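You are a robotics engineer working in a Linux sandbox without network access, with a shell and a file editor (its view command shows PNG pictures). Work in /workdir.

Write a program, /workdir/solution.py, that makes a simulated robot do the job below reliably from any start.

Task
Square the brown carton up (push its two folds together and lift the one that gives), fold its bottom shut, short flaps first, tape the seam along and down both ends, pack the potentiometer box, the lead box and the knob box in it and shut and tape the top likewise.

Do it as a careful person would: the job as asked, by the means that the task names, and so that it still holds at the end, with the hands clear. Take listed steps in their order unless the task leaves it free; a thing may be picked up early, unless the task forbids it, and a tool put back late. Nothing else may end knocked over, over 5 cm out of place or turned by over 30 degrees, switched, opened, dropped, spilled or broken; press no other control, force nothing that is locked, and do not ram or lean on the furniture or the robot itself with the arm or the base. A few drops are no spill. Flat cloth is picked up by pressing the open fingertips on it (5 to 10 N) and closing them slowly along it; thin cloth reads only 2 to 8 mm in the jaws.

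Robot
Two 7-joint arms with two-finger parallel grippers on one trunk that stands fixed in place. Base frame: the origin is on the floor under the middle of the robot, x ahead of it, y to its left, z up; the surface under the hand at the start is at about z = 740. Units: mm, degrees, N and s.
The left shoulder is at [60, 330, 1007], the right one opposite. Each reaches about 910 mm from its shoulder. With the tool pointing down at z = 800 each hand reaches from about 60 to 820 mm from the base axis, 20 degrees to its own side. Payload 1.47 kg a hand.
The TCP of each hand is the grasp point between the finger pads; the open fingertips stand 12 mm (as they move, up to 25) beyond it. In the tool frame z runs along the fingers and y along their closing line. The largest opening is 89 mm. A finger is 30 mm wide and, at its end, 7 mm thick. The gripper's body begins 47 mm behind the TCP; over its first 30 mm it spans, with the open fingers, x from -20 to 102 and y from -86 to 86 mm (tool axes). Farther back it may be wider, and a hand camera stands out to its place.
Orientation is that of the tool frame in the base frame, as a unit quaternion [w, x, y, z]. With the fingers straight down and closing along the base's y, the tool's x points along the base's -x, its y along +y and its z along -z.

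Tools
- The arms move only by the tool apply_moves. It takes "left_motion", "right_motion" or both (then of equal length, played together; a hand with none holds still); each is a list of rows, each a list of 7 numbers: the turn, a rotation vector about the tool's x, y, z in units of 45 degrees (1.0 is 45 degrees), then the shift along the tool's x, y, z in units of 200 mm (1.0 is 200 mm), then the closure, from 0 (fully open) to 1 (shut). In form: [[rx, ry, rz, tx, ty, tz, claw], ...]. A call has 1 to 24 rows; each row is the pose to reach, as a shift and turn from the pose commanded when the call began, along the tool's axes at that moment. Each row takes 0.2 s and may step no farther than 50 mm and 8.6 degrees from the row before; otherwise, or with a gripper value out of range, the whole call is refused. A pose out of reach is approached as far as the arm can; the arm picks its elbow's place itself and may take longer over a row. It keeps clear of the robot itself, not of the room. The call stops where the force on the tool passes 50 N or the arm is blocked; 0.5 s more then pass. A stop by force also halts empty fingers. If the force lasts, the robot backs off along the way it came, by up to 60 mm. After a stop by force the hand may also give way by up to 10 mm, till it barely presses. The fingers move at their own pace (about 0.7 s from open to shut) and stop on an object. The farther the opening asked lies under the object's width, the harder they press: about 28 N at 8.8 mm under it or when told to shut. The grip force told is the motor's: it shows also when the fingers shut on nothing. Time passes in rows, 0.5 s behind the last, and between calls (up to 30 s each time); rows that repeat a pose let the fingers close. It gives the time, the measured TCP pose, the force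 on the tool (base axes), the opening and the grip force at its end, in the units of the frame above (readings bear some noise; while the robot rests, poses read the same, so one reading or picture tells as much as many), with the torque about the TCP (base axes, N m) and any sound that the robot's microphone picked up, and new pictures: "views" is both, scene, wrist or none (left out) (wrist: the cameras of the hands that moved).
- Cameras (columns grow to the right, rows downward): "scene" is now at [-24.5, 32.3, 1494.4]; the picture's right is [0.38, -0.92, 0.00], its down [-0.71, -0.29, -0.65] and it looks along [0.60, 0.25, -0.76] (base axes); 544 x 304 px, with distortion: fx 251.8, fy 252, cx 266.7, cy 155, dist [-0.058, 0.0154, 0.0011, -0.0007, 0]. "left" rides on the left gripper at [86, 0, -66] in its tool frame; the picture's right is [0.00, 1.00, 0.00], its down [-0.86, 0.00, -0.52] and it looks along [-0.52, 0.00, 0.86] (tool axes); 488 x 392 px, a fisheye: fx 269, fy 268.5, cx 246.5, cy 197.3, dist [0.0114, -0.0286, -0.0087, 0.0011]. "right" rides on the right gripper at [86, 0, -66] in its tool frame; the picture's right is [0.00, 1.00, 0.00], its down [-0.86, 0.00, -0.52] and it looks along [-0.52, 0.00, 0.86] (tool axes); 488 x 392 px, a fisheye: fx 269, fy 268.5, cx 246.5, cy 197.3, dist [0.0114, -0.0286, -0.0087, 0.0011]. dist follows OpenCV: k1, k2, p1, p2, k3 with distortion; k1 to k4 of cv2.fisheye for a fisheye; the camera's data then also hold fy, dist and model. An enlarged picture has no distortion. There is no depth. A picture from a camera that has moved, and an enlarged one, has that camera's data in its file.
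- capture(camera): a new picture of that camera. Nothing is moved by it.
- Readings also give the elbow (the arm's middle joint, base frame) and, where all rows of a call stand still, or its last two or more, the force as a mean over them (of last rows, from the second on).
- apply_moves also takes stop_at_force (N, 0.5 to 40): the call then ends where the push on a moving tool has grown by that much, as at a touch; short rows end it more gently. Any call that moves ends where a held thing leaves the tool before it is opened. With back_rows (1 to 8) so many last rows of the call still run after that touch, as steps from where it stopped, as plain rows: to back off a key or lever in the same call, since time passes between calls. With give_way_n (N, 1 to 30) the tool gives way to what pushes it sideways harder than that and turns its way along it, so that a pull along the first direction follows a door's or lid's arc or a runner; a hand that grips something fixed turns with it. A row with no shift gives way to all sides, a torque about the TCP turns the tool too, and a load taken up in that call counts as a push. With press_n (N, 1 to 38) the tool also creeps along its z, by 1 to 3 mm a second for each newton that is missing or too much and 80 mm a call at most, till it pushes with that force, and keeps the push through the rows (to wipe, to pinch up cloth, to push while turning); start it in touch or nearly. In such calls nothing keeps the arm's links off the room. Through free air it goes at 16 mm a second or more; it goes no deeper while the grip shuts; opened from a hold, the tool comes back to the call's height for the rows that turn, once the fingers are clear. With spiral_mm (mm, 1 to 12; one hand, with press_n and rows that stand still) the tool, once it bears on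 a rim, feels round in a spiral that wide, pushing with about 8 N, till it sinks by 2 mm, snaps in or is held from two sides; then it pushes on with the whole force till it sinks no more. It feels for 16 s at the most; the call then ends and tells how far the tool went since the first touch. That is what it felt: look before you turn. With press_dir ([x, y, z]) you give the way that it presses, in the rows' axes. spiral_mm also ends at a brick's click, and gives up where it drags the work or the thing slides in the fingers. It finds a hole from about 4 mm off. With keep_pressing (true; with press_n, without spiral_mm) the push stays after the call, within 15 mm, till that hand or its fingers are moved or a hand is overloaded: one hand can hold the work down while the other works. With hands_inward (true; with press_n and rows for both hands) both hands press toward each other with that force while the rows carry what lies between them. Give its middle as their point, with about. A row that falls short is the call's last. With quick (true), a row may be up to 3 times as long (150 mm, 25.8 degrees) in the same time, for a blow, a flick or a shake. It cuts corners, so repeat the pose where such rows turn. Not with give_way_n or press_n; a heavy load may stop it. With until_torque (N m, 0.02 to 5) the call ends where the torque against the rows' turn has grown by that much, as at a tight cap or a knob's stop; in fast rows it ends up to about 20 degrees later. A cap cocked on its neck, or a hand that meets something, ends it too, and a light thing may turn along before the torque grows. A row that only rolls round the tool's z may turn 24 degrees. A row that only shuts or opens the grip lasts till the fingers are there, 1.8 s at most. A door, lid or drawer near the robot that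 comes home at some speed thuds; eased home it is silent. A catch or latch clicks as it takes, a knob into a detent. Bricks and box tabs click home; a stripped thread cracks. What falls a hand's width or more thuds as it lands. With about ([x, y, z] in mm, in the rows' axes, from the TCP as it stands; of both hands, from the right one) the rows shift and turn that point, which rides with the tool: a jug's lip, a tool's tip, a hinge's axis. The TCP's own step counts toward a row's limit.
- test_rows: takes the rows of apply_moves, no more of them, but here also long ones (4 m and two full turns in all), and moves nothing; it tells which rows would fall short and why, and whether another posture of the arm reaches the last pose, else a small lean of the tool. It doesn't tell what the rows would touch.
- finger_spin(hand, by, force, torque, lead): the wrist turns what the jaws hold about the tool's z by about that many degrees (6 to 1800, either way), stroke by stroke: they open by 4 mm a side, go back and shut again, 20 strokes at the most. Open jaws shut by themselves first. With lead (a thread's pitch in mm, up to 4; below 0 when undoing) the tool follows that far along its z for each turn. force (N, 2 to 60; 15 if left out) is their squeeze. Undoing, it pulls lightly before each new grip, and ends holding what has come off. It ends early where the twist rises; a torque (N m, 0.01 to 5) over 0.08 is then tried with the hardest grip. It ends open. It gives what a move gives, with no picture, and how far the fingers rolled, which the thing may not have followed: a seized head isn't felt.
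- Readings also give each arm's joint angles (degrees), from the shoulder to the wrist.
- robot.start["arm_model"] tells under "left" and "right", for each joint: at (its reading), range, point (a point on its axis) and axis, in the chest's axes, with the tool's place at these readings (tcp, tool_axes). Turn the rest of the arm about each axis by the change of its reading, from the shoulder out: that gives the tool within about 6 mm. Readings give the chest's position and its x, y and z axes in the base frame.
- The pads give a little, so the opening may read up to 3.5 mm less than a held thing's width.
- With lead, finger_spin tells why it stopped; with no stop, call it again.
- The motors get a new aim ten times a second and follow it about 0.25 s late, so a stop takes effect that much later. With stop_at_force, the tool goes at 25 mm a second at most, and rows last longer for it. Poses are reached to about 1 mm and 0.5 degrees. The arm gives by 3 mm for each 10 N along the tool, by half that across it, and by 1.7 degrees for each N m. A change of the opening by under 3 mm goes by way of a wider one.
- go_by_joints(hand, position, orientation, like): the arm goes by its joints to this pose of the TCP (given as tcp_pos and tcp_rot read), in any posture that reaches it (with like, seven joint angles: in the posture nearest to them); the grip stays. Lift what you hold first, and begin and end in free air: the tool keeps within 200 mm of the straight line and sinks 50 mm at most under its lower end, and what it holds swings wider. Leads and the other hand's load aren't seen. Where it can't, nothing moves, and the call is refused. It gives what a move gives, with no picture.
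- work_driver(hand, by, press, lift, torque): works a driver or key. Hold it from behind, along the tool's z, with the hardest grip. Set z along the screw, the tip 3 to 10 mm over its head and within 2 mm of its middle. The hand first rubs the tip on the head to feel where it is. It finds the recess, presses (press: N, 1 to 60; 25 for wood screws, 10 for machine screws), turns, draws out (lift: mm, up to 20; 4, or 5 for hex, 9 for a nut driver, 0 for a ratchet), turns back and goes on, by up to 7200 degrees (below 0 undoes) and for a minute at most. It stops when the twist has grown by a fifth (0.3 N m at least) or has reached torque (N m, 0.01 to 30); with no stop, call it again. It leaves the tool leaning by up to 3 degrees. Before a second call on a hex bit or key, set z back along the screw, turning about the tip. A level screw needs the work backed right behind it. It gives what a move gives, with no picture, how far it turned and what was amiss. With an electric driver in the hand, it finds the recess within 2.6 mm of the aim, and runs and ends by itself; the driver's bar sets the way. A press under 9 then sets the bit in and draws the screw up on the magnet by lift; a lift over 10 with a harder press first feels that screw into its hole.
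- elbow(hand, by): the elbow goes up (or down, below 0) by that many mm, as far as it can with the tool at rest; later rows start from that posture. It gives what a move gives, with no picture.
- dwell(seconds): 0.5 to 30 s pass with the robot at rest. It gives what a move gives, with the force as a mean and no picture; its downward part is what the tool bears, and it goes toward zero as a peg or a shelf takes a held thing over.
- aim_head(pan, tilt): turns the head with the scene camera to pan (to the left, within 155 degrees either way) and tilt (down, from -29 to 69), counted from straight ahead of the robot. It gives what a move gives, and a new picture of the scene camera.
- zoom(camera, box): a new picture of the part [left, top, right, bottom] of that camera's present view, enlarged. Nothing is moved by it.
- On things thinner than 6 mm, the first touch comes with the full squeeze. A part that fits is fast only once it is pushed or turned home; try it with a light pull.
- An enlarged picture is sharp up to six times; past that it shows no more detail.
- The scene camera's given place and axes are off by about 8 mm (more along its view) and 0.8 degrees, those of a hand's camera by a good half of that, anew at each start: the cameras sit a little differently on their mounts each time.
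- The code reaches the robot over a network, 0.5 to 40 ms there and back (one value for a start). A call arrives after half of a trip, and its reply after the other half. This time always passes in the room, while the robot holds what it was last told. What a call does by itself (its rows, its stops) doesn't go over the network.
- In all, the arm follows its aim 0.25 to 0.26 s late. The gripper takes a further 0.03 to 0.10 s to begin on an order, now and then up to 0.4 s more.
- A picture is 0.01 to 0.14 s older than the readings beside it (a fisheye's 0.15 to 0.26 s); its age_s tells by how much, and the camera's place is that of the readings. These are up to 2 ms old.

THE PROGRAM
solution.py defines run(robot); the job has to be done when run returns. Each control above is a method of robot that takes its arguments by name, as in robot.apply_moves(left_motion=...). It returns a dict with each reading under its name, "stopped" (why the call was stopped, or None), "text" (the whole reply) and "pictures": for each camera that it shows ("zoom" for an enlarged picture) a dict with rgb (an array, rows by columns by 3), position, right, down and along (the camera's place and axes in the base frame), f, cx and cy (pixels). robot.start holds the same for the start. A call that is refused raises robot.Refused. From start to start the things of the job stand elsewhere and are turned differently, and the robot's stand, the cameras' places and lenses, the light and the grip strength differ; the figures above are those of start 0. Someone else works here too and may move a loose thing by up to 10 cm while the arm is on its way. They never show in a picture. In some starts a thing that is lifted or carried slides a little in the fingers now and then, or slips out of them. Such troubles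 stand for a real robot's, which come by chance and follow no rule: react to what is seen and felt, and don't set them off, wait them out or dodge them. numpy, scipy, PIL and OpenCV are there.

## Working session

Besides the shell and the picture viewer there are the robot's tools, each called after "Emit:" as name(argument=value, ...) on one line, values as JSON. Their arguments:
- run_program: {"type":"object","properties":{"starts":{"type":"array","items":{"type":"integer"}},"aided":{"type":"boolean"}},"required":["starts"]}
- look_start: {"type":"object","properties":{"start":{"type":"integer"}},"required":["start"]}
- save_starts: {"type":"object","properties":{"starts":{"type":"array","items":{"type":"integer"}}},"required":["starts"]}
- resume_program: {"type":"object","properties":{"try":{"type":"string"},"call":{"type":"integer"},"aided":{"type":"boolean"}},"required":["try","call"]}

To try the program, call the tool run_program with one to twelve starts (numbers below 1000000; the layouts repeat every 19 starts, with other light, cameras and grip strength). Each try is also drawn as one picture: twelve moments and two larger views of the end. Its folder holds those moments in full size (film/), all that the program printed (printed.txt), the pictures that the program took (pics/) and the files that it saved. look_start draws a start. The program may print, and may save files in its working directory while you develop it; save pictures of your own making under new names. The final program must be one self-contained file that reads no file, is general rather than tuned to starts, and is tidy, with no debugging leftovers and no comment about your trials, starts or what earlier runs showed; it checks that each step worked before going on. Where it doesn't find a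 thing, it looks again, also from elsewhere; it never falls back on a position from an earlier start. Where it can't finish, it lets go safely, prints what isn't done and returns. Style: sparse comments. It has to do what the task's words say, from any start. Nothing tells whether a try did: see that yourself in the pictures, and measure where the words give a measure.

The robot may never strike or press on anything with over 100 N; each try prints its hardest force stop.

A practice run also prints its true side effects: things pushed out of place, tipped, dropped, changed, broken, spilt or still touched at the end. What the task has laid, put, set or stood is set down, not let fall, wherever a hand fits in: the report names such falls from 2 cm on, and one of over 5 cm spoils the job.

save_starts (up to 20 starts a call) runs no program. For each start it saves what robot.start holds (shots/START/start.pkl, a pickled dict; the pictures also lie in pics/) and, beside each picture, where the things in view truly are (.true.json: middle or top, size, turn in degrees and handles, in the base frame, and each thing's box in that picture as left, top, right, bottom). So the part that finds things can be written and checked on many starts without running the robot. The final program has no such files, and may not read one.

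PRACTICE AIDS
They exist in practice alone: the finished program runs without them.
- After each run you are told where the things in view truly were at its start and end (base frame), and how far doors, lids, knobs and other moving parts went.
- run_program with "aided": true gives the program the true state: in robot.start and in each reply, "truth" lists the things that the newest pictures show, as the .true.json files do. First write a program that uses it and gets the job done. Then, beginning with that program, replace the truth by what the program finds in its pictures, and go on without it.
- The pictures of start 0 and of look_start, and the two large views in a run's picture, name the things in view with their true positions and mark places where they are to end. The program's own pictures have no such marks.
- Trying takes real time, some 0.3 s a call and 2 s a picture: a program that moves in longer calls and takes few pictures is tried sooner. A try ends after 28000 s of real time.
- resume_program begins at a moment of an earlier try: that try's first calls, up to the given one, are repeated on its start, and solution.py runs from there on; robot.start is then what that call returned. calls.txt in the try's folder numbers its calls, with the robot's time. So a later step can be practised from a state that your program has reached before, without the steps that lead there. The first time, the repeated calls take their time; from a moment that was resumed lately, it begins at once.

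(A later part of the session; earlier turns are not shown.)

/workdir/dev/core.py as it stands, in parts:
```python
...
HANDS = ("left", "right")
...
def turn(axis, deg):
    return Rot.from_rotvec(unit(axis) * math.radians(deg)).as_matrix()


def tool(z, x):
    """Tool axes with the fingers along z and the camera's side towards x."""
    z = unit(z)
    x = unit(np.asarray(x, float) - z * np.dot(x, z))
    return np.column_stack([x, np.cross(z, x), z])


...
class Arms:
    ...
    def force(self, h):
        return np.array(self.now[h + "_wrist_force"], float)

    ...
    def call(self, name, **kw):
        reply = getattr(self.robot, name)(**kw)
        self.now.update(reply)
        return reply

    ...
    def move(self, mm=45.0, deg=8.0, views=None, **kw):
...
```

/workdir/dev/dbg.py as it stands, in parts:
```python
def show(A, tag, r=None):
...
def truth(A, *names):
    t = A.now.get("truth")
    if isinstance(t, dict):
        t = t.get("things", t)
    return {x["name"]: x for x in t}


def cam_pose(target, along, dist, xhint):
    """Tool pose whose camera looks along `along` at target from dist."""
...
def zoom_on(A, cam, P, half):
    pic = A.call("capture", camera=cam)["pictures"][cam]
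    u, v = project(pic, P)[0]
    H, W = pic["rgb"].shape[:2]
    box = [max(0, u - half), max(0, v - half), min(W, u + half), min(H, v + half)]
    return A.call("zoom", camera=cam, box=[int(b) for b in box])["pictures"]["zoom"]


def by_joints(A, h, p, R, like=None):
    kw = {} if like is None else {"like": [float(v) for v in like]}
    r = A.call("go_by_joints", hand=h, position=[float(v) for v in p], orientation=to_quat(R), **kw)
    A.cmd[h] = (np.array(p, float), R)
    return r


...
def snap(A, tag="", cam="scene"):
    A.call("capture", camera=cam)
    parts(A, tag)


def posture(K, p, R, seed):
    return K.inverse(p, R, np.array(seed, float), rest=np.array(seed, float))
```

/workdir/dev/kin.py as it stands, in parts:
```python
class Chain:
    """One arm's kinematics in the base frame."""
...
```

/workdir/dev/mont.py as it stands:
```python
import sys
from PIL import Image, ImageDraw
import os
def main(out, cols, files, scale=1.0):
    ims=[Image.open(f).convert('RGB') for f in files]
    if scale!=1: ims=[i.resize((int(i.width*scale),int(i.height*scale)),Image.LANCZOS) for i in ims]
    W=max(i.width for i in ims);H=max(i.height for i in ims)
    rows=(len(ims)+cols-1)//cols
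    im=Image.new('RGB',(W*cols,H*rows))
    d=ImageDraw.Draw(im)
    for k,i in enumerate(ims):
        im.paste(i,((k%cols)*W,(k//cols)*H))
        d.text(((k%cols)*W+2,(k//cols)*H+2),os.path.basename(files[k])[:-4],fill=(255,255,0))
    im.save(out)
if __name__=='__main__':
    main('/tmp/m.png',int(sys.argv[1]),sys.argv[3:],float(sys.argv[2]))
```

View /workdir/runs/006_start17/film.png

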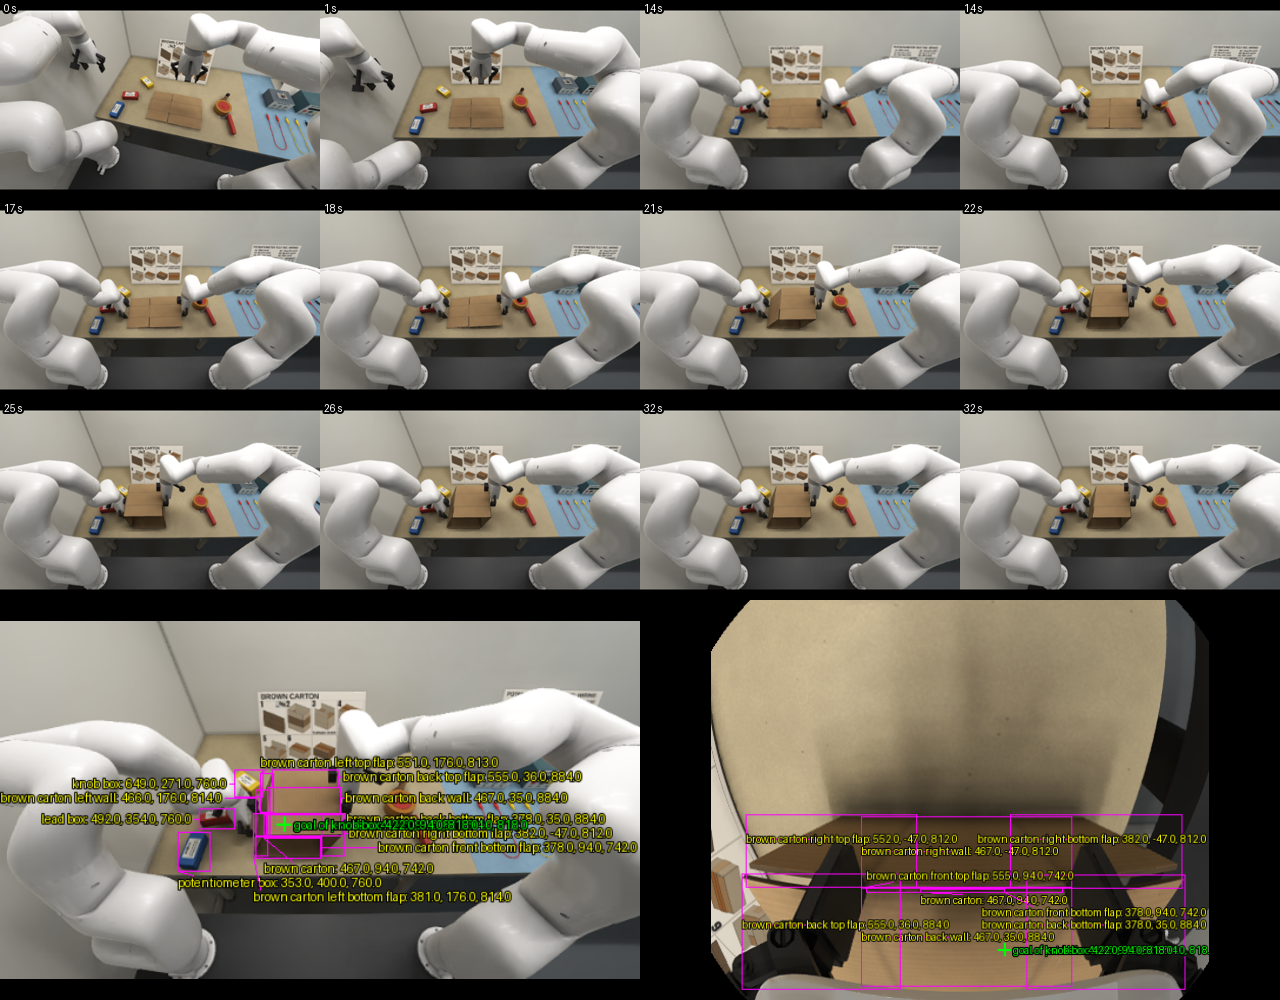

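```bash
cd /workdir
cat >> dev/core.py <<'E'


def tip(width):
    """How far the fingertips stand beyond the TCP at this opening."""
    return math.sqrt(3600 - (width / 2 - 6) ** 2) - 34.3


def closure(width):
    return 1 - width / 89
E
cat > dev/e1.py <<'E'


def run(robot):
    A = Arms(robot)
    K = {h: Chain(robot.start, h) for h in HANDS}
    A.call("aim_head", pan=0, tilt=52)
    RL, RR = turn(X, -14) @ tool(-Z, Y), turn(X, 15) @ tool(-Z, X)
    xl, yl, yr = 468, 197.5, -172
    w = 60
    pl = np.array([xl, yl + 4, 740 + 8.5]) - RL @ np.array([-15., 0, 12])
    hook = np.array([0, w / 2, tip(w)])
    pr = np.array([xl, yr - 6, 743.5]) - RR @ hook
    print(RR.round(2), RR @ hook)
    for h, p, R, seed in (("left", pl, RL, [0, 10, 0, 110, 0, 60, 90]), ("right", pr, RR, [20, 10, 0, 110, 0, 60, 20])):
        q, e = posture(K[h], p + 150 * Z, R, seed)
        r = by_joints(A, h, p + 150 * Z, R, q)
    r = A.move(left=[(pl + 15 * Z,)], right=[(pr + 15 * Z, None, closure(w))])
    r = A.move(left=[(pl,)], right=[(pr,)], mm=4)
    show(A, "down", r)
    p0 = pr + 10 * Y
    r = A.move(right=[(p0 + 22 * Y,)], mm=4)
    show(A, "push", r); snap(A)
    def arc(al, extra=0):
        a, a0 = math.radians(al), math.radians(2)
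        return p0 + 149 * ((math.cos(a0) - math.cos(a)) * Y + (math.sin(a) - math.sin(a0)) * Z) + extra * (math.cos(a) * Y - math.sin(a) * Z)
    al, ex = 2, 22
    def go(nxt, e, tag=True):
        nonlocal al, ex
        n = max(4, int(abs(nxt - al) / 4))
        r = A.move(right=[(arc(x, y),) for x, y in zip(np.linspace(al, nxt, n + 1)[1:], np.linspace(ex, e, n + 1)[1:])])
        al, ex = nxt, e
        if tag:
            show(A, "arc %d" % al, r); snap(A)
    for nxt, e in ((8, 22), (16, 18), (30, 8), (60, 3), (85, 3), (88, 10)):
        go(nxt, e)
    r = A.move(left=[(pl + 30 * Y + 40 * Z,), (pl + 130 * Y + 200 * Z,)]); show(A, "left off"); snap(A)
    for peak in (115, 125, 135, 145):
        go(peak, 10)
        go(88, 8, False)
        r = A.move(right=[(arc(85, -4),), (arc(70, -8),), (arc(70, -8) + 30 * Z,)], mm=8); snap(A, "REST")
        r = A.move(right=[(arc(70, -4),), (arc(85, -2),), (arc(88, 10),)], mm=8); snap(A, "again")
        al, ex = 88, 10
E
cat dev/core.py dev/kin.py dev/dbg.py dev/e1.py > solution.py
```

```text
(no output)
```

Emit:
run_program(starts=[17], aided=true)

```text
start 17: the program ran to its end; ended at 66 s after 49 calls; force stops 1, the hardest at 50 N; side effects: none; picture: runs/007_start17/film.png
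truly, at the start (base frame, mm): brown carton middle [468.0, 87.0, 742.0], turned -90.0 degrees; potentiometer box middle [353.0, 400.0, 760.0], turned 176.0 degrees; brown carton inside top [423.0, 87.0, 818.0], turned -90.0 degrees; lead box middle [492.0, 354.0, 760.0], turned 102.0 degrees; knob box middle [649.0, 271.0, 760.0], turned 50.0 degrees; brown carton back wall middle [468.0, -62.0, 751.0], turned to 178.0 degrees (shut 90.0, open 0.0); brown carton back bottom flap middle [379.0, -62.0, 751.0], turned to 0.0 degrees (shut 90.0, open 0.0); brown carton back top flap middle [557.0, -62.0, 751.0], turned to 0.0 degrees (shut 90.0, open 0.0); brown carton left wall middle [468.0, 123.0, 748.0], turned to 2.0 degrees (shut 90.0, open 0.0); brown carton front bottom flap middle [379.0, 87.0, 742.0], turned to 0.0 degrees (shut 90.0, open 0.0); brown carton front top flap middle [557.0, 87.0, 742.0], turned to 0.0 degrees (shut 90.0, open 0.0); brown carton left bottom flap middle [383.0, 123.0, 748.0], turned to 0.0 degrees (shut 90.0, open 0.0); brown carton left top flap middle [553.0, 123.0, 748.0], turned to 0.0 degrees (shut 90.0, open 0.0); red tape gun middle [497.0, -324.0, 769.0], turned 10.0 degrees; carton leaflet middle [847.0, 13.0, 873.0], turned -90.0 degrees
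truly, at the end (base frame, mm): brown carton middle [473.0, 230.0, 742.0], turned -90.0 degrees; potentiometer box middle [353.0, 400.0, 760.0], turned 176.0 degrees; brown carton inside top [429.0, 230.0, 818.0], turned -90.0 degrees; lead box middle [503.0, 415.0, 760.0], turned 90.0 degrees; knob box middle [662.0, 288.0, 760.0], turned 40.0 degrees; brown carton back wall middle [473.0, 80.0, 751.0], turned to 178.0 degrees (shut 90.0, open 0.0); brown carton back bottom flap middle [384.0, 80.0, 751.0], turned to 0.3 degrees (shut 90.0, open 0.0); brown carton back top flap middle [562.0, 80.0, 751.0], turned to 0.3 degrees (shut 90.0, open 0.0); brown carton left wall middle [473.0, 265.0, 748.0], turned to 2.0 degrees (shut 90.0, open 0.0); brown carton left bottom flap middle [388.0, 265.0, 749.0], turned to -0.9 degrees (shut 90.0, open 0.0); brown carton left top flap middle [558.0, 265.0, 749.0], turned to -1.0 degrees (shut 90.0, open 0.0); brown carton front bottom flap middle [384.0, 230.0, 742.0], turned to 1.1 degrees (shut 90.0, open 0.0); brown carton front top flap middle [562.0, 230.0, 742.0], turned to 1.0 degrees (shut 90.0, open 0.0); red tape gun middle [497.0, -324.0, 769.0], turned 10.0 degrees; carton leaflet middle [847.0, 13.0, 873.0], turned -90.0 degrees
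truly, parts that move: brown carton back wall turns from 90 (shut) to 0 (open) degrees: 178 at the start, 178 to 178 on the way, 178 at the end; brown carton back bottom flap turns from 90 (shut) to 0 (open) degrees: 0 at the start, 0 to 0.3 on the way, 0.3 at the end; brown carton back top flap turns from 90 (shut) to 0 (open) degrees: 0 at the start, 0 to 0.3 on the way, 0.3 at the end; brown carton left wall turns from 90 (shut) to 0 (open) degrees: 2 at the start, 2 to 2 on the way, 2 at the end; brown carton front bottom flap turns from 90 (shut) to 0 (open) degrees: 0 at the start, -0.9 to 1.1 on the way, 1.1 at the end; brown carton front top flap turns from 90 (shut) to 0 (open) degrees: 0 at the start, -0.1 to 1 on the way, 1 at the end; brown carton left bottom flap turns from 90 (shut) to 0 (open) degrees: 0 at the start, -0.9 to 1.1 on the way, -0.9 at the end; brown carton left top flap turns from 90 (shut) to 0 (open) degrees: 0 at the start, -1 to 0 on the way, -1 at the end
1, -32.4, 17.5] w=66.9
 Bbf=0 Btf=0 bw=178 fbf=-1 ftf=-0 lbf=1 ltf=0 lw=2 carton [478.0, 161.0, 798.0] yaw -89.0 tilt 31 z [740.0, 856.0]
left off t=22.1 | l p=[470.6, 369.2, 965.1] e=[2.6, 20.2, 8.6]/0.9 F=[0.4, -0.7, -0.8] w=88.8 | r p=[469.1, 2.1, 903.3] e=[1.1, 2.4, -1.7]/1.2 F=[0.0, -0.3, 2.0] w=62.0
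 Bbf=0 Btf=0 bw=178 fbf=-1 ftf=-0 lbf=1 ltf=0 lw=2 carton [472.0, 187.0, 794.0] yaw -90.0 tilt 29 z [740.0, 849.0]
arc 115 t=23.9 | l p=[470.6, 369.6, 965.9] e=[2.6, 20.6, 9.4]/1.0 F=[0.2, -0.3, 0.3] w=88.8 | r p=[469.5, 65.5, 892.4] e=[1.5, 2.2, 0.4]/1.8 F=[-0.4, -1.0, 2.7] w=62.9
 Bbf=0 Btf=0 bw=178 fbf=-1 ftf=-0 lbf=1 ltf=0 lw=2 carton [473.0, 257.0, 791.0] yaw -90.0 tilt 27 z [740.0, 841.0]
REST Bbf=0 Btf=0 bw=178 fbf=1 ftf=1 lbf=-1 ltf=-1 lw=2 carton [473.0, 230.0, 742.0] yaw -90.0 tilt 0 z [740.0, 743.0]
again Bbf=0 Btf=0 bw=178 fbf=1 ftf=1 lbf=-1 ltf=-1 lw=2 carton [473.0, 230.0, 742.0] yaw -90.0 tilt 0 z [740.0, 743.0]
arc 125 t=34.3 | l p=[470.6, 369.7, 965.9] e=[2.6, 20.7, 9.4]/1.0 F=[-0.7, 0.5, 0.5] w=88.8 | r p=[468.2, 86.2, 878.5] e=[0.2, 1.9, -1.4]/0.2 F=[0.2, -0.6, 0.1] w=60.0
 Bbf=0 Btf=0 bw=178 fbf=1 ftf=1 lbf=-1 ltf=-1 lw=2 carton [473.0, 230.0, 742.0] yaw -90.0 tilt 0 z [740.0, 743.0]
REST Bbf=0 Btf=0 bw=178 fbf=1 ftf=1 lbf=-1 ltf=-1 lw=2 carton [473.0, 230.0, 742.0] yaw -90.0 tilt 0 z [740.0, 743.0]
again Bbf=0 Btf=0 bw=178 fbf=1 ftf=1 lbf=-1 ltf=-1 lw=2 carton [473.0, 230.0, 742.0] yaw -90.0 tilt 0 z [740.0, 743.0]
arc 135 t=45.2 | l p=[470.6, 369.7, 965.9] e=[2.6, 20.7, 9.4]/1.0 F=[0.6, -0.6, 0.5] w=88.8 | r p=[466.2, 104.3, 864.6] e=[-1.8, 1.5, 0.3]/0.3 F=[0.2, 0.0, -0.3] w=60.0
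 Bbf=0 Btf=0 bw=178 fbf=1 ftf=1 lbf=-1 ltf=-1 lw=2 carton [473.0, 230.0, 742.0] yaw -90.0 tilt 0 z [740.0, 743.0]
REST Bbf=0 Btf=0 bw=178 fbf=1 ftf=1 lbf=-1 ltf=-1 lw=2 carton [473.0, 230.0, 742.0] yaw -90.0 tilt 0 z [740.0, 743.0]
again Bbf=0 Btf=0 bw=178 fbf=1 ftf=1 lbf=-1 ltf=-1 lw=2 carton [473.0, 230.0, 742.0] yaw -90.0 tilt 0 z [740.0, 743.0]
arc 145 t=57.1 | l p=[470.6, 369.7, 965.9] e=[2.6, 20.7, 9.4]/1.0 F=[0.3, 0.8, 0.4] w=88.8 | r p=[467.7, 118.9, 846.4] e=[-0.3, 0.5, 0.6]/0.2 F=[0.3, 0.3, -0.9] w=60.0
 Bbf=0 Btf=0 bw=178 fbf=1 ftf=1 lbf=-1 ltf=-1 lw=2 carton [473.0, 230.0, 742.0] yaw -90.0 tilt 0 z [740.0, 743.0]
REST Bbf=0 Btf=0 bw=178 fbf=1 ftf=1 lbf=-1 ltf=-1 lw=2 carton [473.0, 230.0, 742.0] yaw -90.0 tilt 0 z [740.0, 743.0]
again Bbf=0 Btf=0 bw=178 fbf=1 ftf=1 lbf=-1 ltf=-1 lw=2 carton [473.0, 230.0, 742.0] yaw -90.0 tilt 0 z [740.0, 743.0]
```

```bash
cd /workdir; cat > dev/last.sh <<'E'
#!/bin/bash
ls -d /workdir/runs/* | tail -1
E
chmod +x dev/last.sh; sed -e 's/Bbf.*lw=/lw=/' $(dev/last.sh)/printed.txt | sed -e 's/| l p.*| r/| r/' | cut -c1-200
```

```text
[[ 1.    0.    0.  ]
 [ 0.   -0.97  0.26]
 [ 0.   -0.26 -0.97]] [  0.         -23.62257365 -27.75045409]
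down t=9.2 | r p=[468.5, -154.1, 772.4] e=[0.5, 0.3, 1.1]/0.1 F=[0.9, 0.1, -0.9] w=59.8
push t=11.4 | r p=[467.1, -126.8, 771.2] e=[-0.9, -4.4, -0.1]/0.5 F=[0.1, -7.3, 1.4] w=61.2
 lw=2 carton [469.0, 108.0, 742.0] yaw -90.0 tilt 0 z [740.0, 743.0]
arc 8 t=12.7 | r p=[468.0, -125.8, 783.7] e=[0.0, -4.6, -0.0]/0.5 F=[0.3, -6.6, 0.4] w=61.2
 lw=2 carton [469.0, 109.0, 745.0] yaw -90.0 tilt 2 z [740.0, 751.0]
arc 16 t=14.0 | r p=[468.1, -124.4, 802.0] e=[0.1, -3.0, -0.2]/0.4 F=[0.4, -5.0, -0.1] w=60.8
 lw=2 carton [469.0, 109.0, 751.0] yaw -90.0 tilt 5 z [740.0, 762.0]
arc 30 t=15.4 | r p=[467.5, -120.1, 835.9] e=[-0.5, -2.5, -0.7]/0.3 F=[1.0, -4.4, -0.3] w=60.8
 lw=2 carton [469.0, 110.0, 761.0] yaw -90.0 tilt 10 z [740.0, 782.0]
arc 60 t=17.3 | r p=[474.1, -86.8, 896.8] e=[6.1, -18.3, 4.3]/2.0 F=[0.7, -28.3, 10.2] w=65.9
 lw=2 carton [472.0, 126.0, 780.0] yaw -90.0 tilt 20 z [740.0, 820.0]
arc 85 t=18.7 | r p=[477.1, -55.1, 915.5] e=[0.0, 0.0, 0.0]/0.0 F=[-0.2, -4.5, 2.1] w=68.1 STOP stopped in row 5 (right hand): the force on the tool passed its limit at 50 N (the readings are from aft
 lw=2 carton [475.0, 143.0, 790.0] yaw -89.0 tilt 26 z [740.0, 840.0]
arc 88 t=20.2 | r p=[478.3, -15.9, 912.6] e=[10.3, -15.6, 7.6]/1.1 F=[0.1, -32.4, 17.5] w=66.9
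 lw=2 carton [478.0, 161.0, 798.0] yaw -89.0 tilt 31 z [740.0, 856.0]
left off t=22.1 | r p=[469.1, 2.1, 903.3] e=[1.1, 2.4, -1.7]/1.2 F=[0.0, -0.3, 2.0] w=62.0
 lw=2 carton [472.0, 187.0, 794.0] yaw -90.0 tilt 29 z [740.0, 849.0]
arc 115 t=23.9 | r p=[469.5, 65.5, 892.4] e=[1.5, 2.2, 0.4]/1.8 F=[-0.4, -1.0, 2.7] w=62.9
 lw=2 carton [473.0, 257.0, 791.0] yaw -90.0 tilt 27 z [740.0, 841.0]
REST lw=2 carton [473.0, 230.0, 742.0] yaw -90.0 tilt 0 z [740.0, 743.0]
again lw=2 carton [473.0, 230.0, 742.0] yaw -90.0 tilt 0 z [740.0, 743.0]
arc 125 t=34.3 | r p=[468.2, 86.2, 878.5] e=[0.2, 1.9, -1.4]/0.2 F=[0.2, -0.6, 0.1] w=60.0
 lw=2 carton [473.0, 230.0, 742.0] yaw -90.0 tilt 0 z [740.0, 743.0]
REST lw=2 carton [473.0, 230.0, 742.0] yaw -90.0 tilt 0 z [740.0, 743.0]
again lw=2 carton [473.0, 230.0, 742.0] yaw -90.0 tilt 0 z [740.0, 743.0]
arc 135 t=45.2 | r p=[466.2, 104.3, 864.6] e=[-1.8, 1.5, 0.3]/0.3 F=[0.2, 0.0, -0.3] w=60.0
 lw=2 carton [473.0, 230.0, 742.0] yaw -90.0 tilt 0 z [740.0, 743.0]
REST lw=2 carton [473.0, 230.0, 742.0] yaw -90.0 tilt 0 z [740.0, 743.0]
again lw=2 carton [473.0, 230.0, 742.0] yaw -90.0 tilt 0 z [740.0, 743.0]
arc 145 t=57.1 | r p=[467.7, 118.9, 846.4] e=[-0.3, 0.5, 0.6]/0.2 F=[0.3, 0.3, -0.9] w=60.0
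 lw=2 carton [473.0, 230.0, 742.0] yaw -90.0 tilt 0 z [740.0, 743.0]
REST lw=2 carton [473.0, 230.0, 742.0] yaw -90.0 tilt 0 z [740.0, 743.0]
again lw=2 carton [473.0, 230.0, 742.0] yaw -90.0 tilt 0 z [740.0, 743.0]
```

```bash
cd /workdir; cat >> dev/dbg.py <<'E'


def look(A, K, h, t, along, dist, xh, half, seeds=None):
    p, R = cam_pose(t, along, dist, xh)
    best = None
    for s in seeds or ([0, 10, 0, 110, 0, 60, 0], [30, 10, 0, 110, 0, 60, 120], [30, 10, 0, 110, 0, 60, -120], [40, 0, 0, 130, 60, 60, 0], [40, 0, 0, 130, -60, 60, 0], [-30, 0, 0, 130, 60, 60, 0]):
        q, e = posture(K[h], p + 80 * Z, R, s)
        if best is None or e < best[1] - 1:
            best = q, e
    A.move(**{h: [(A.cmd[h][0] * [1, 1, 0] + max(A.cmd[h][0][2], 950) * Z,)]})
    by_joints(A, h, p + 80 * Z, R, best[0])
    r = A.move(**{h: [(p,), (p,), (p,)]})
    show(A, "look", r)
    return zoom_on(A, h, t, half)
E
cat > dev/e1.py <<'E'


def run(robot):
    A = Arms(robot)
    K = {h: Chain(robot.start, h) for h in HANDS}
    A.move(right=[(np.array([400., -330, 1050]),)])
    for y in (195, 48):
        look(A, K, "left", np.array([417., y, 746]), X - 0.6 * Z, 190, Z, 30)
    look(A, K, "left", np.array([420., 195, 746]), -Z + .3 * X, 190, -X, 40)
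    A.move(left=[(np.array([400., 330, 1050]),)])
    for y in (-170,):
        look(A, K, "right", np.array([417., y, 746]), X - 0.6 * Z, 190, Z, 30)
    look(A, K, "right", np.array([420., -170, 746]), -0.6 * Z + Y, 190, Z, 40)
    look(A, K, "right", np.array([345., -170, 746]), X - 0.6 * Z, 190, Z, 30)
E
cat dev/core.py dev/kin.py dev/dbg.py dev/e1.py > solution.py
```

```text
(no output)
```

Emit:
run_program(starts=[10])

```text
start 10: the program crashed; ended at 3 s after 3 calls; force stops 0; side effects: none; picture: runs/008_start10/film.png
truly, at the start (base frame, mm): brown carton middle [618.0, 37.0, 742.0], turned -90.0 degrees; potentiometer box middle [498.0, 227.0, 760.0], turned -33.0 degrees; brown carton inside top [573.0, 37.0, 818.0], turned -90.0 degrees; lead box middle [629.0, 357.0, 760.0], turned -179.0 degrees; knob box middle [728.0, 223.0, 760.0], turned -123.0 degrees; brown carton back bottom flap middle [529.0, -112.0, 751.0], turned to 0.0 degrees (shut 90.0, open 0.0); brown carton back wall middle [618.0, -112.0, 751.0], turned to 178.0 degrees (shut 90.0, open 0.0); brown carton front bottom flap middle [529.0, 37.0, 742.0], turned to 0.0 degrees (shut 90.0, open 0.0); brown carton left bottom flap middle [533.0, 73.0, 748.0], turned to 0.0 degrees (shut 90.0, open 0.0); brown carton left wall middle [618.0, 73.0, 748.0], turned to 2.0 degrees (shut 90.0, open 0.0); brown carton back top flap middle [707.0, -112.0, 751.0], turned to 0.0 degrees (shut 90.0, open 0.0); brown carton front top flap middle [707.0, 37.0, 742.0], turned to 0.0 degrees (shut 90.0, open 0.0); brown carton left top flap middle [703.0, 73.0, 748.0], turned to 0.0 degrees (shut 90.0, open 0.0); red tape gun middle [647.0, -374.0, 769.0], turned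 10.0 degrees
truly, at the end (base frame, mm): brown carton middle [618.0, 37.0, 742.0], turned -90.0 degrees; potentiometer box middle [498.0, 227.0, 760.0], turned -33.0 degrees; brown carton inside top [573.0, 37.0, 818.0], turned -90.0 degrees; lead box middle [629.0, 357.0, 760.0], turned -179.0 degrees; knob box middle [728.0, 223.0, 760.0], turned -123.0 degrees; brown carton back bottom flap middle [529.0, -112.0, 751.0], turned to 0.0 degrees (shut 90.0, open 0.0); red tape gun middle [647.0, -374.0, 769.0], turned 10.0 degrees; brown carton back wall middle [618.0, -112.0, 751.0], turned to 178.0 degrees (shut 90.0, open 0.0); brown carton left bottom flap middle [533.0, 73.0, 748.0], turned to 0.0 degrees (shut 90.0, open 0.0)
truly, parts that move: brown carton back bottom flap turns from 90 (shut) to 0 (open) degrees: 0 at the start, 0 to 0 on the way, 0 at the end; brown carton back wall turns from 90 (shut) to 0 (open) degrees: 178 at the start, 178 to 178 on the way, 178 at the end; brown carton front bottom flap turns from 90 (shut) to 0 (open) degrees: 0 at the start, 0 to 0 on the way, 0 at the end; brown carton left bottom flap turns from 90 (shut) to 0 (open) degrees: 0 at the start, 0 to 0 on the way, 0 at the end; brown carton left wall turns from 90 (shut) to 0 (open) degrees: 2 at the start, 2 to 2 on the way, 2 at the end; brown carton back top flap turns from 90 (shut) to 0 (open) degrees: 0 at the start, 0 to 0 on the way, 0 at the end; brown carton front top flap turns from 90 (shut) to 0 (open) degrees: 0 at the start, 0 to 0 on the way, 0 at the end; brown carton left top flap turns from 90 (shut) to 0 (open) degrees: 0 at the start, 0 to 0 on the way, 0 at the end
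Traceback (most recent call last):
  File "solution.py", line 278, in run
    look(A, K, "left", np.array([417., y, 746]), X - 0.6 * Z, 190, Z, 30)
    ~~~~^^^^^^^^^^^^^^^^^^^^^^^^^^^^^^^^^^^^^^^^^^^^^^^^^^^^^^^^^^^^^^^^^
  File "solution.py", line 267, in look
    by_joints(A, h, p + 80 * Z, R, best[0])
    ~~~~~~~~~^^^^^^^^^^^^^^^^^^^^^^^^^^^^^^
  File "solution.py", line 229, in by_joints
    r = A.call("go_by_joints", hand=h, position=[float(v) for v in p], orientation=to_quat(R), **kw)
  File "solution.py", line 67, in call
    reply = getattr(self.robot, name)(**kw)
Refused: it found no way there; nothing moved
```

```bash
cd /workdir; sed -i 's/190, Z, /190, -Z, /' dev/e1.py; cat dev/core.py dev/kin.py dev/dbg.py dev/e1.py > solution.py
```

```text
(no output)
```

Emit:
run_program(starts=[17])

```text
start 17: the program ran to its end; ended at 42 s after 32 calls; force stops 0; side effects: none; picture: runs/009_start17/film.png
truly, at the start (base frame, mm): brown carton middle [468.0, 87.0, 742.0], turned -90.0 degrees; potentiometer box middle [353.0, 400.0, 760.0], turned 176.0 degrees; brown carton inside top [423.0, 87.0, 818.0], turned -90.0 degrees; lead box middle [492.0, 354.0, 760.0], turned 102.0 degrees; knob box middle [649.0, 271.0, 760.0], turned 50.0 degrees; brown carton back wall middle [468.0, -62.0, 751.0], turned to 178.0 degrees (shut 90.0, open 0.0); brown carton back bottom flap middle [379.0, -62.0, 751.0], turned to 0.0 degrees (shut 90.0, open 0.0); brown carton back top flap middle [557.0, -62.0, 751.0], turned to 0.0 degrees (shut 90.0, open 0.0); brown carton left wall middle [468.0, 123.0, 748.0], turned to 2.0 degrees (shut 90.0, open 0.0); brown carton front bottom flap middle [379.0, 87.0, 742.0], turned to 0.0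 degrees (shut 90.0, open 0.0); brown carton front top flap middle [557.0, 87.0, 742.0], turned to 0.0 degrees (shut 90.0, open 0.0); brown carton left bottom flap middle [383.0, 123.0, 748.0], turned to 0.0 degrees (shut 90.0, open 0.0); brown carton left top flap middle [553.0, 123.0, 748.0], turned to 0.0 degrees (shut 90.0, open 0.0); red tape gun middle [497.0, -324.0, 769.0], turned 10.0 degrees; carton leaflet middle [847.0, 13.0, 873.0], turned -90.0 degrees
truly, at the end (base frame, mm): brown carton middle [468.0, 87.0, 742.0], turned -90.0 degrees; potentiometer box middle [353.0, 400.0, 760.0], turned 176.0 degrees; brown carton inside top [423.0, 87.0, 818.0], turned -90.0 degrees; lead box middle [492.0, 354.0, 760.0], turned 102.0 degrees; knob box middle [649.0, 271.0, 760.0], turned 50.0 degrees; brown carton right bottom flap middle [383.0, -98.0, 744.0], turned to -0.0 degrees (shut 90.0, open 0.0); brown carton back bottom flap middle [379.0, -62.0, 751.0], turned to 0.0 degrees (shut 90.0, open 0.0); brown carton right wall middle [468.0, -98.0, 744.0], turned to 2.0 degrees (shut 90.0, open 0.0); brown carton back wall middle [468.0, -62.0, 751.0], turned to 178.0 degrees (shut 90.0, open 0.0); red tape gun middle [497.0, -324.0, 769.0], turned 10.0 degrees; brown carton front bottom flap middle [379.0, 87.0, 742.0], turned to 0.0 degrees (shut 90.0, open 0.0); brown carton back top flap middle [557.0, -62.0, 751.0], turned to 0.0 degrees (shut 90.0, open 0.0); brown carton left bottom flap middle [383.0, 123.0, 748.0], turned to 0.0 degrees (shut 90.0, open 0.0); brown carton left wall middle [468.0, 123.0, 748.0], turned to 2.0 degrees (shut 90.0, open 0.0); brown carton left top flap middle [553.0, 123.0, 748.0], turned to 0.0 degrees (shut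 90.0, open 0.0)
truly, parts that move: brown carton back wall turns from 90 (shut) to 0 (open) degrees: 178 at the start, 178 to 178 on the way, 178 at the end; brown carton back bottom flap turns from 90 (shut) to 0 (open) degrees: 0 at the start, 0 to 0 on the way, 0 at the end; brown carton back top flap turns from 90 (shut) to 0 (open) degrees: 0 at the start, 0 to 0 on the way, 0 at the end; brown carton left wall turns from 90 (shut) to 0 (open) degrees: 2 at the start, 2 to 2 on the way, 2 at the end; brown carton front bottom flap turns from 90 (shut) to 0 (open) degrees: 0 at the start, 0 to 0 on the way, 0 at the end; brown carton front top flap turns from 90 (shut) to 0 (open) degrees: 0 at the start, 0 to 0 on the way, 0 at the end; brown carton left bottom flap turns from 90 (shut) to 0 (open) degrees: 0 at the start, 0 to 0 on the way, 0 at the end; brown carton left top flap turns from 90 (shut) to 0 (open) degrees: 0 at the start, 0 to 0 on the way, 0 at the end
look t=10.9 | l p=[370.9, 204.6, 829.2] e=[9.9, 9.6, 3.5]/8.4 F=[-0.3, 0.7, 0.4] w=88.9 | r p=[399.1, -326.8, 1048.9] e=[-0.9, 3.2, -1.1]/0.0 F=[-0.2, 0.3, 0.7] w=88.7
look t=15.8 | l p=[363.3, 47.2, 824.2] e=[2.3, -0.8, -1.5]/0.2 F=[0.7, -0.7, -0.2] w=88.9 | r p=[399.1, -325.9, 1049.0] e=[-0.9, 4.1, -1.0]/0.0 F=[1.1, 0.5, 0.2] w=88.7
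look t=20.3 | l p=[431.4, 194.7, 842.0] e=[-0.8, -0.3, -0.6]/0.2 F=[-0.2, 0.0, -1.0] w=88.9 | r p=[399.4, -325.7, 1048.8] e=[-0.6, 4.3, -1.2]/0.0 F=[-0.5, 0.2, 0.2] w=88.7
look t=26.8 | l p=[402.7, 330.8, 1049.5] e=[2.7, 0.8, -0.5]/0.2 F=[0.0, 0.3, 0.3] w=88.9 | r p=[361.5, -170.9, 824.7] e=[0.5, -0.9, -1.0]/0.0 F=[0.3, 0.4, -0.5] w=88.7
look t=35.3 | l p=[402.7, 330.6, 1049.5] e=[2.7, 0.6, -0.5]/0.2 F=[-0.4, 0.4, -0.3] w=88.9 | r p=[420.6, -225.9, 824.8] e=[0.6, 0.1, -0.9]/0.1 F=[-1.0, -0.1, 0.0] w=88.7
look t=42.2 | l p=[403.0, 330.5, 1049.4] e=[3.0, 0.5, -0.6]/0.2 F=[0.3, 0.5, 0.3] w=88.9 | r p=[289.0, -169.0, 825.5] e=[0.0, 1.0, -0.2]/0.4 F=[0.2, 0.2, 0.0] w=88.7
```

```bash
cd /workdir; python3 dev/mont.py 3 0.9 $(dev/last.sh)/pics/*_zoom.png
```

```text
(no output)
```

View /tmp/m.png

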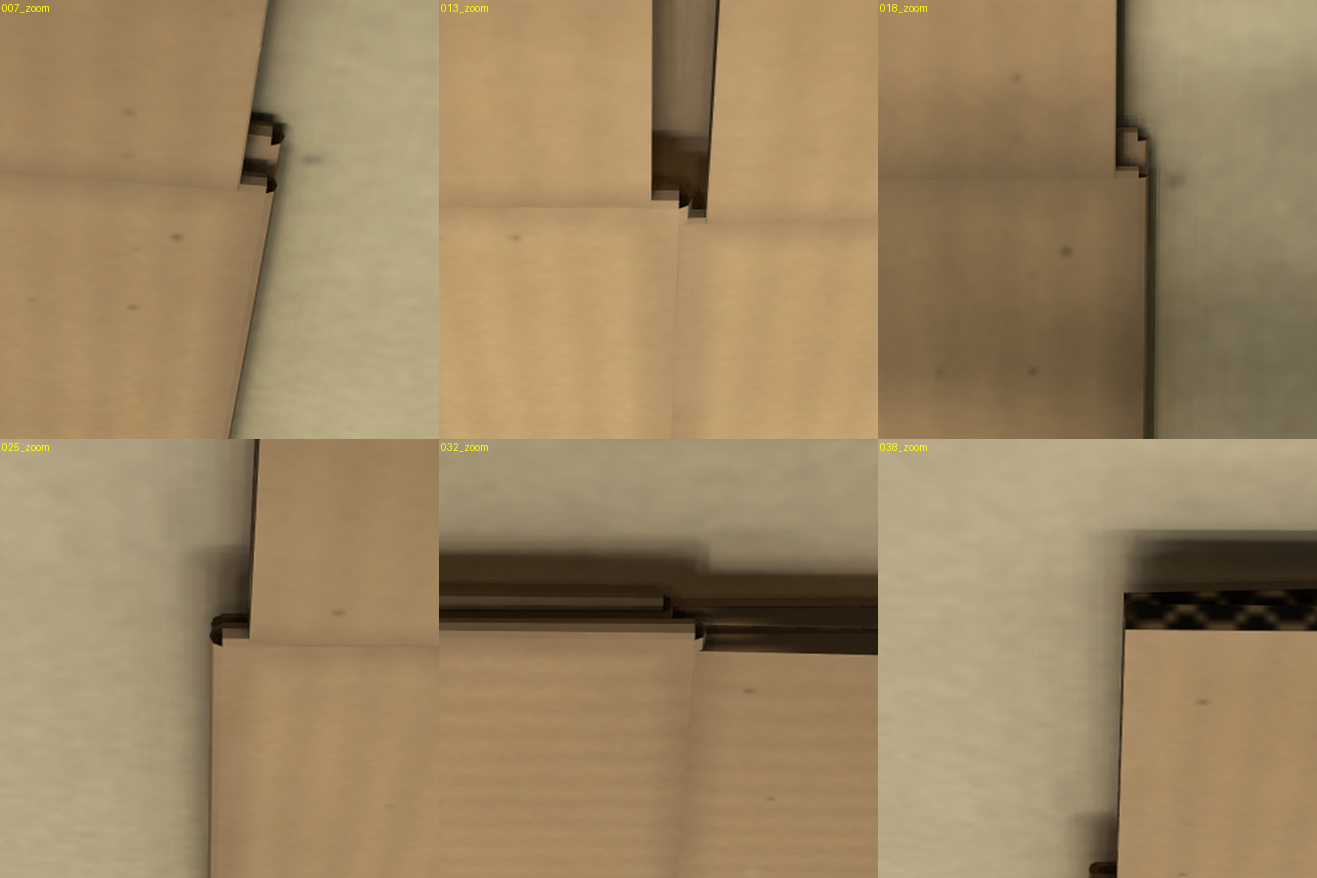

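```bash
cd /workdir
cat > dev/e1.py <<'E'


def run(robot):
    A = Arms(robot)
    K = {h: Chain(robot.start, h) for h in HANDS}
    A.call("aim_head", pan=0, tilt=52)
    xl, yl, yr = 468, 197.5, -172
    first = True
    for tl, tr, lift in ((0, 0, 10), (5, 0, 10), (5, 6, 10), (8, 6, 10), (5, 6, 20), (0, 6, 20), (5, 0, 20)):
        RL, RR = turn(X, -tl) @ tool(-Z, Y), turn(X, -tr) @ tool(-Z, -Y)
        c = truth(A)["brown carton"]["centre"]
        yl, yr = c[1] + 110.5, c[1] - 259.5
        corner = np.array([-15., 0, 12])
        pl = np.array([xl, yl + 4, 741 + 30 * math.sin(math.radians(tl))]) - RL @ corner
        pr = np.array([xl, yr - 6, 741.5]) - RR @ corner
        if first:
            for h, p, R, seed in (("left", pl, RL, [0, 10, 0, 110, 0, 60, 90]), ("right", pr, RR, [20, 10, 0, 110, 0, 60, 110])):
                q, e = posture(K[h], p + 150 * Z, R, seed)
                r = by_joints(A, h, p + 150 * Z, R, q)
        first = False
        r = A.move(left=[(pl + 15 * Z, RL)], right=[(pr + 15 * Z, RR)])
        r = A.move(left=[(pl,)], right=[(pr,)], mm=4)
        p0 = pr + 10 * Y
        r = A.move(right=[(p0 + 8 * Y,), (p0 + 8 * Y + lift * Z,)], mm=4)
        s = "tl %d tr %d lift %d:" % (tl, tr, lift)
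        for k in range(8):
            A.call("capture", camera="scene")
            T = truth(A)
            s += " [%.0f N, %.0f, %s]" % (-A.force("right")[1], T["brown carton left wall"]["now"], T["brown carton"]["foot_top_z"][1])
            if T["brown carton left wall"]["now"] > 3.5 or -A.force("right")[1] > 38:
                break
            r = A.move(right=[(A.cmd["right"][0] + 5 * Y,)], mm=2)
        print(s)
        A.move(right=[(p0 + 8 * Y + lift * Z,), (p0 + 8 * Y,), (pr - 5 * Y,), (pr - 5 * Y + 15 * Z,)], mm=8)
        A.move(left=[(pl + 3 * Y,), (pl + 3 * Y + 15 * Z,)])
        snap(A)
E
cat dev/core.py dev/kin.py dev/dbg.py dev/e1.py > solution.py
```

```text
(no output)
```

Emit:
run_program(starts=[17], aided=true)

```text
start 17: the program ran to its end; ended at 96 s after 108 calls; force stops 0; side effects: none; picture: runs/010_start17/film.png
truly, at the start (base frame, mm): brown carton middle [468.0, 87.0, 742.0], turned -90.0 degrees; potentiometer box middle [353.0, 400.0, 760.0], turned 176.0 degrees; brown carton inside top [423.0, 87.0, 818.0], turned -90.0 degrees; lead box middle [492.0, 354.0, 760.0], turned 102.0 degrees; knob box middle [649.0, 271.0, 760.0], turned 50.0 degrees; brown carton back wall middle [468.0, -62.0, 751.0], turned to 178.0 degrees (shut 90.0, open 0.0); brown carton back bottom flap middle [379.0, -62.0, 751.0], turned to 0.0 degrees (shut 90.0, open 0.0); brown carton back top flap middle [557.0, -62.0, 751.0], turned to 0.0 degrees (shut 90.0, open 0.0); brown carton left wall middle [468.0, 123.0, 748.0], turned to 2.0 degrees (shut 90.0, open 0.0); brown carton front bottom flap middle [379.0, 87.0, 742.0], turned to 0.0 degrees (shut 90.0, open 0.0); brown carton front top flap middle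 [557.0, 87.0, 742.0], turned to 0.0 degrees (shut 90.0, open 0.0); brown carton left bottom flap middle [383.0, 123.0, 748.0], turned to 0.0 degrees (shut 90.0, open 0.0); brown carton left top flap middle [553.0, 123.0, 748.0], turned to 0.0 degrees (shut 90.0, open 0.0); red tape gun middle [497.0, -324.0, 769.0], turned 10.0 degrees; carton leaflet middle [847.0, 13.0, 873.0], turned -90.0 degrees
truly, at the end (base frame, mm): brown carton middle [468.0, 119.0, 742.0], turned -90.0 degrees; potentiometer box middle [353.0, 400.0, 760.0], turned 176.0 degrees; brown carton inside top [423.0, 119.0, 818.0], turned -90.0 degrees; lead box middle [492.0, 354.0, 760.0], turned 102.0 degrees; knob box middle [650.0, 273.0, 760.0], turned 49.0 degrees; brown carton left wall middle [468.0, 154.0, 748.0], turned to 2.0 degrees (shut 90.0, open 0.0); brown carton right wall middle [468.0, -66.0, 744.0], turned to 2.0 degrees (shut 90.0, open 0.0); brown carton left top flap middle [553.0, 154.0, 748.0], turned to 0.0 degrees (shut 90.0, open 0.0); brown carton left bottom flap middle [383.0, 154.0, 748.0], turned to 0.0 degrees (shut 90.0, open 0.0); brown carton right top flap middle [553.0, -66.0, 744.0], turned to -0.0 degrees (shut 90.0, open 0.0); brown carton right bottom flap middle [383.0, -66.0, 744.0], turned to -0.0 degrees (shut 90.0, open 0.0); brown carton back wall middle [468.0, -31.0, 751.0], turned to 178.0 degrees (shut 90.0, open 0.0); red tape gun middle [497.0, -324.0, 769.0], turned 10.0 degrees; brown carton front top flap middle [557.0, 119.0, 742.0], turned to 0.1 degrees (shut 90.0, open 0.0); brown carton front bottom flap middle [379.0, 119.0, 742.0], turned to 0.1 degrees (shut 90.0, open 0.0); brown carton back top flap middle [557.0, -31.0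, 751.0], turned to 0.0 degrees (shut 90.0, open 0.0)
truly, parts that move: brown carton back wall turns from 90 (shut) to 0 (open) degrees: 178 at the start, 171 to 178 on the way, 178 at the end; brown carton back bottom flap turns from 90 (shut) to 0 (open) degrees: 0 at the start, 0 to 0 on the way, 0 at the end; brown carton back top flap turns from 90 (shut) to 0 (open) degrees: 0 at the start, 0 to 0 on the way, 0 at the end; brown carton left wall turns from 90 (shut) to 0 (open) degrees: 2 at the start, 2 to 9 on the way, 2 at the end; brown carton front bottom flap turns from 90 (shut) to 0 (open) degrees: 0 at the start, 0 to 0.1 on the way, 0.1 at the end; brown carton front top flap turns from 90 (shut) to 0 (open) degrees: 0 at the start, 0 to 0.1 on the way, 0.1 at the end; brown carton left bottom flap turns from 90 (shut) to 0 (open) degrees: 0 at the start, 0 to 0 on the way, 0 at the end; brown carton left top flap turns from 90 (shut) to 0 (open) degrees: 0 at the start, 0 to 0 on the way, 0 at the end
tl 0 tr 0 lift 10: [7 N, 2, 749.0] [10 N, 2, 749.0] [15 N, 2, 748.0] [18 N, 2, 748.0] [23 N, 2, 748.0] [27 N, 4, 744.0]
 Bbf=0 Btf=0 bw=178 fbf=0 ftf=0 lbf=0 ltf=0 lw=2 carton [468.0, 92.0, 742.0] yaw -90.0 tilt 0 z [740.0, 743.0]
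tl 5 tr 0 lift 10: [6 N, 2, 748.0] [10 N, 2, 748.0] [14 N, 2, 748.0] [18 N, 2, 748.0] [24 N, 5, 744.0]
 Bbf=0 Btf=0 bw=178 fbf=0 ftf=0 lbf=0 ltf=0 lw=2 carton [468.0, 97.0, 742.0] yaw -90.0 tilt 0 z [740.0, 743.0]
tl 5 tr 6 lift 10: [6 N, 2, 748.0] [12 N, 2, 748.0] [16 N, 4, 744.0]
 Bbf=0 Btf=0 bw=178 fbf=0 ftf=0 lbf=0 ltf=0 lw=2 carton [468.0, 102.0, 742.0] yaw -90.0 tilt 0 z [740.0, 743.0]
tl 8 tr 6 lift 10: [7 N, 2, 748.0] [11 N, 2, 749.0] [14 N, 2, 748.0] [19 N, 2, 748.0] [23 N, 2, 747.0] [28 N, 4, 744.0]
 Bbf=0 Btf=0 bw=178 fbf=0 ftf=0 lbf=0 ltf=0 lw=2 carton [468.0, 107.0, 742.0] yaw -90.0 tilt 0 z [740.0, 743.0]
tl 5 tr 6 lift 20: [6 N, 2, 754.0] [10 N, 2, 754.0] [14 N, 2, 754.0] [19 N, 9, 744.0]
 Bbf=0 Btf=0 bw=178 fbf=0 ftf=0 lbf=0 ltf=0 lw=2 carton [468.0, 111.0, 742.0] yaw -90.0 tilt 0 z [740.0, 743.0]
tl 0 tr 6 lift 20: [7 N, 2, 755.0] [12 N, 2, 755.0] [16 N, 2, 754.0] [19 N, 9, 744.0]
 Bbf=0 Btf=0 bw=178 fbf=0 ftf=0 lbf=0 ltf=0 lw=2 carton [468.0, 115.0, 742.0] yaw -90.0 tilt 0 z [740.0, 743.0]
tl 5 tr 0 lift 20: [7 N, 2, 755.0] [12 N, 2, 754.0] [15 N, 2, 754.0] [19 N, 2, 755.0] [23 N, 2, 754.0] [29 N, 2, 753.0] [33 N, 8, 744.0]
 Bbf=0 Btf=0 bw=178 fbf=0 ftf=0 lbf=0 ltf=0 lw=2 carton [468.0, 119.0, 742.0] yaw -90.0 tilt 0 z [740.0, 743.0]
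```

```bash
cd /workdir
python3 dev/mont.py 3 1 runs/005_start17/pics/*_zoom.png; python3 -c "
from PIL import Image
im=Image.open('/tmp/m.png'); W,H=im.size; 
a=im.crop((0,0,W//3,H//2)); b=im.crop((0,H//2,W//3,H)); o=Image.new('RGB',(2*W//3,H//2)); o.paste(a,(0,0)); o.paste(b,(W//3,0)); o.save('/tmp/m.png')"
```

```text
(no output)
```

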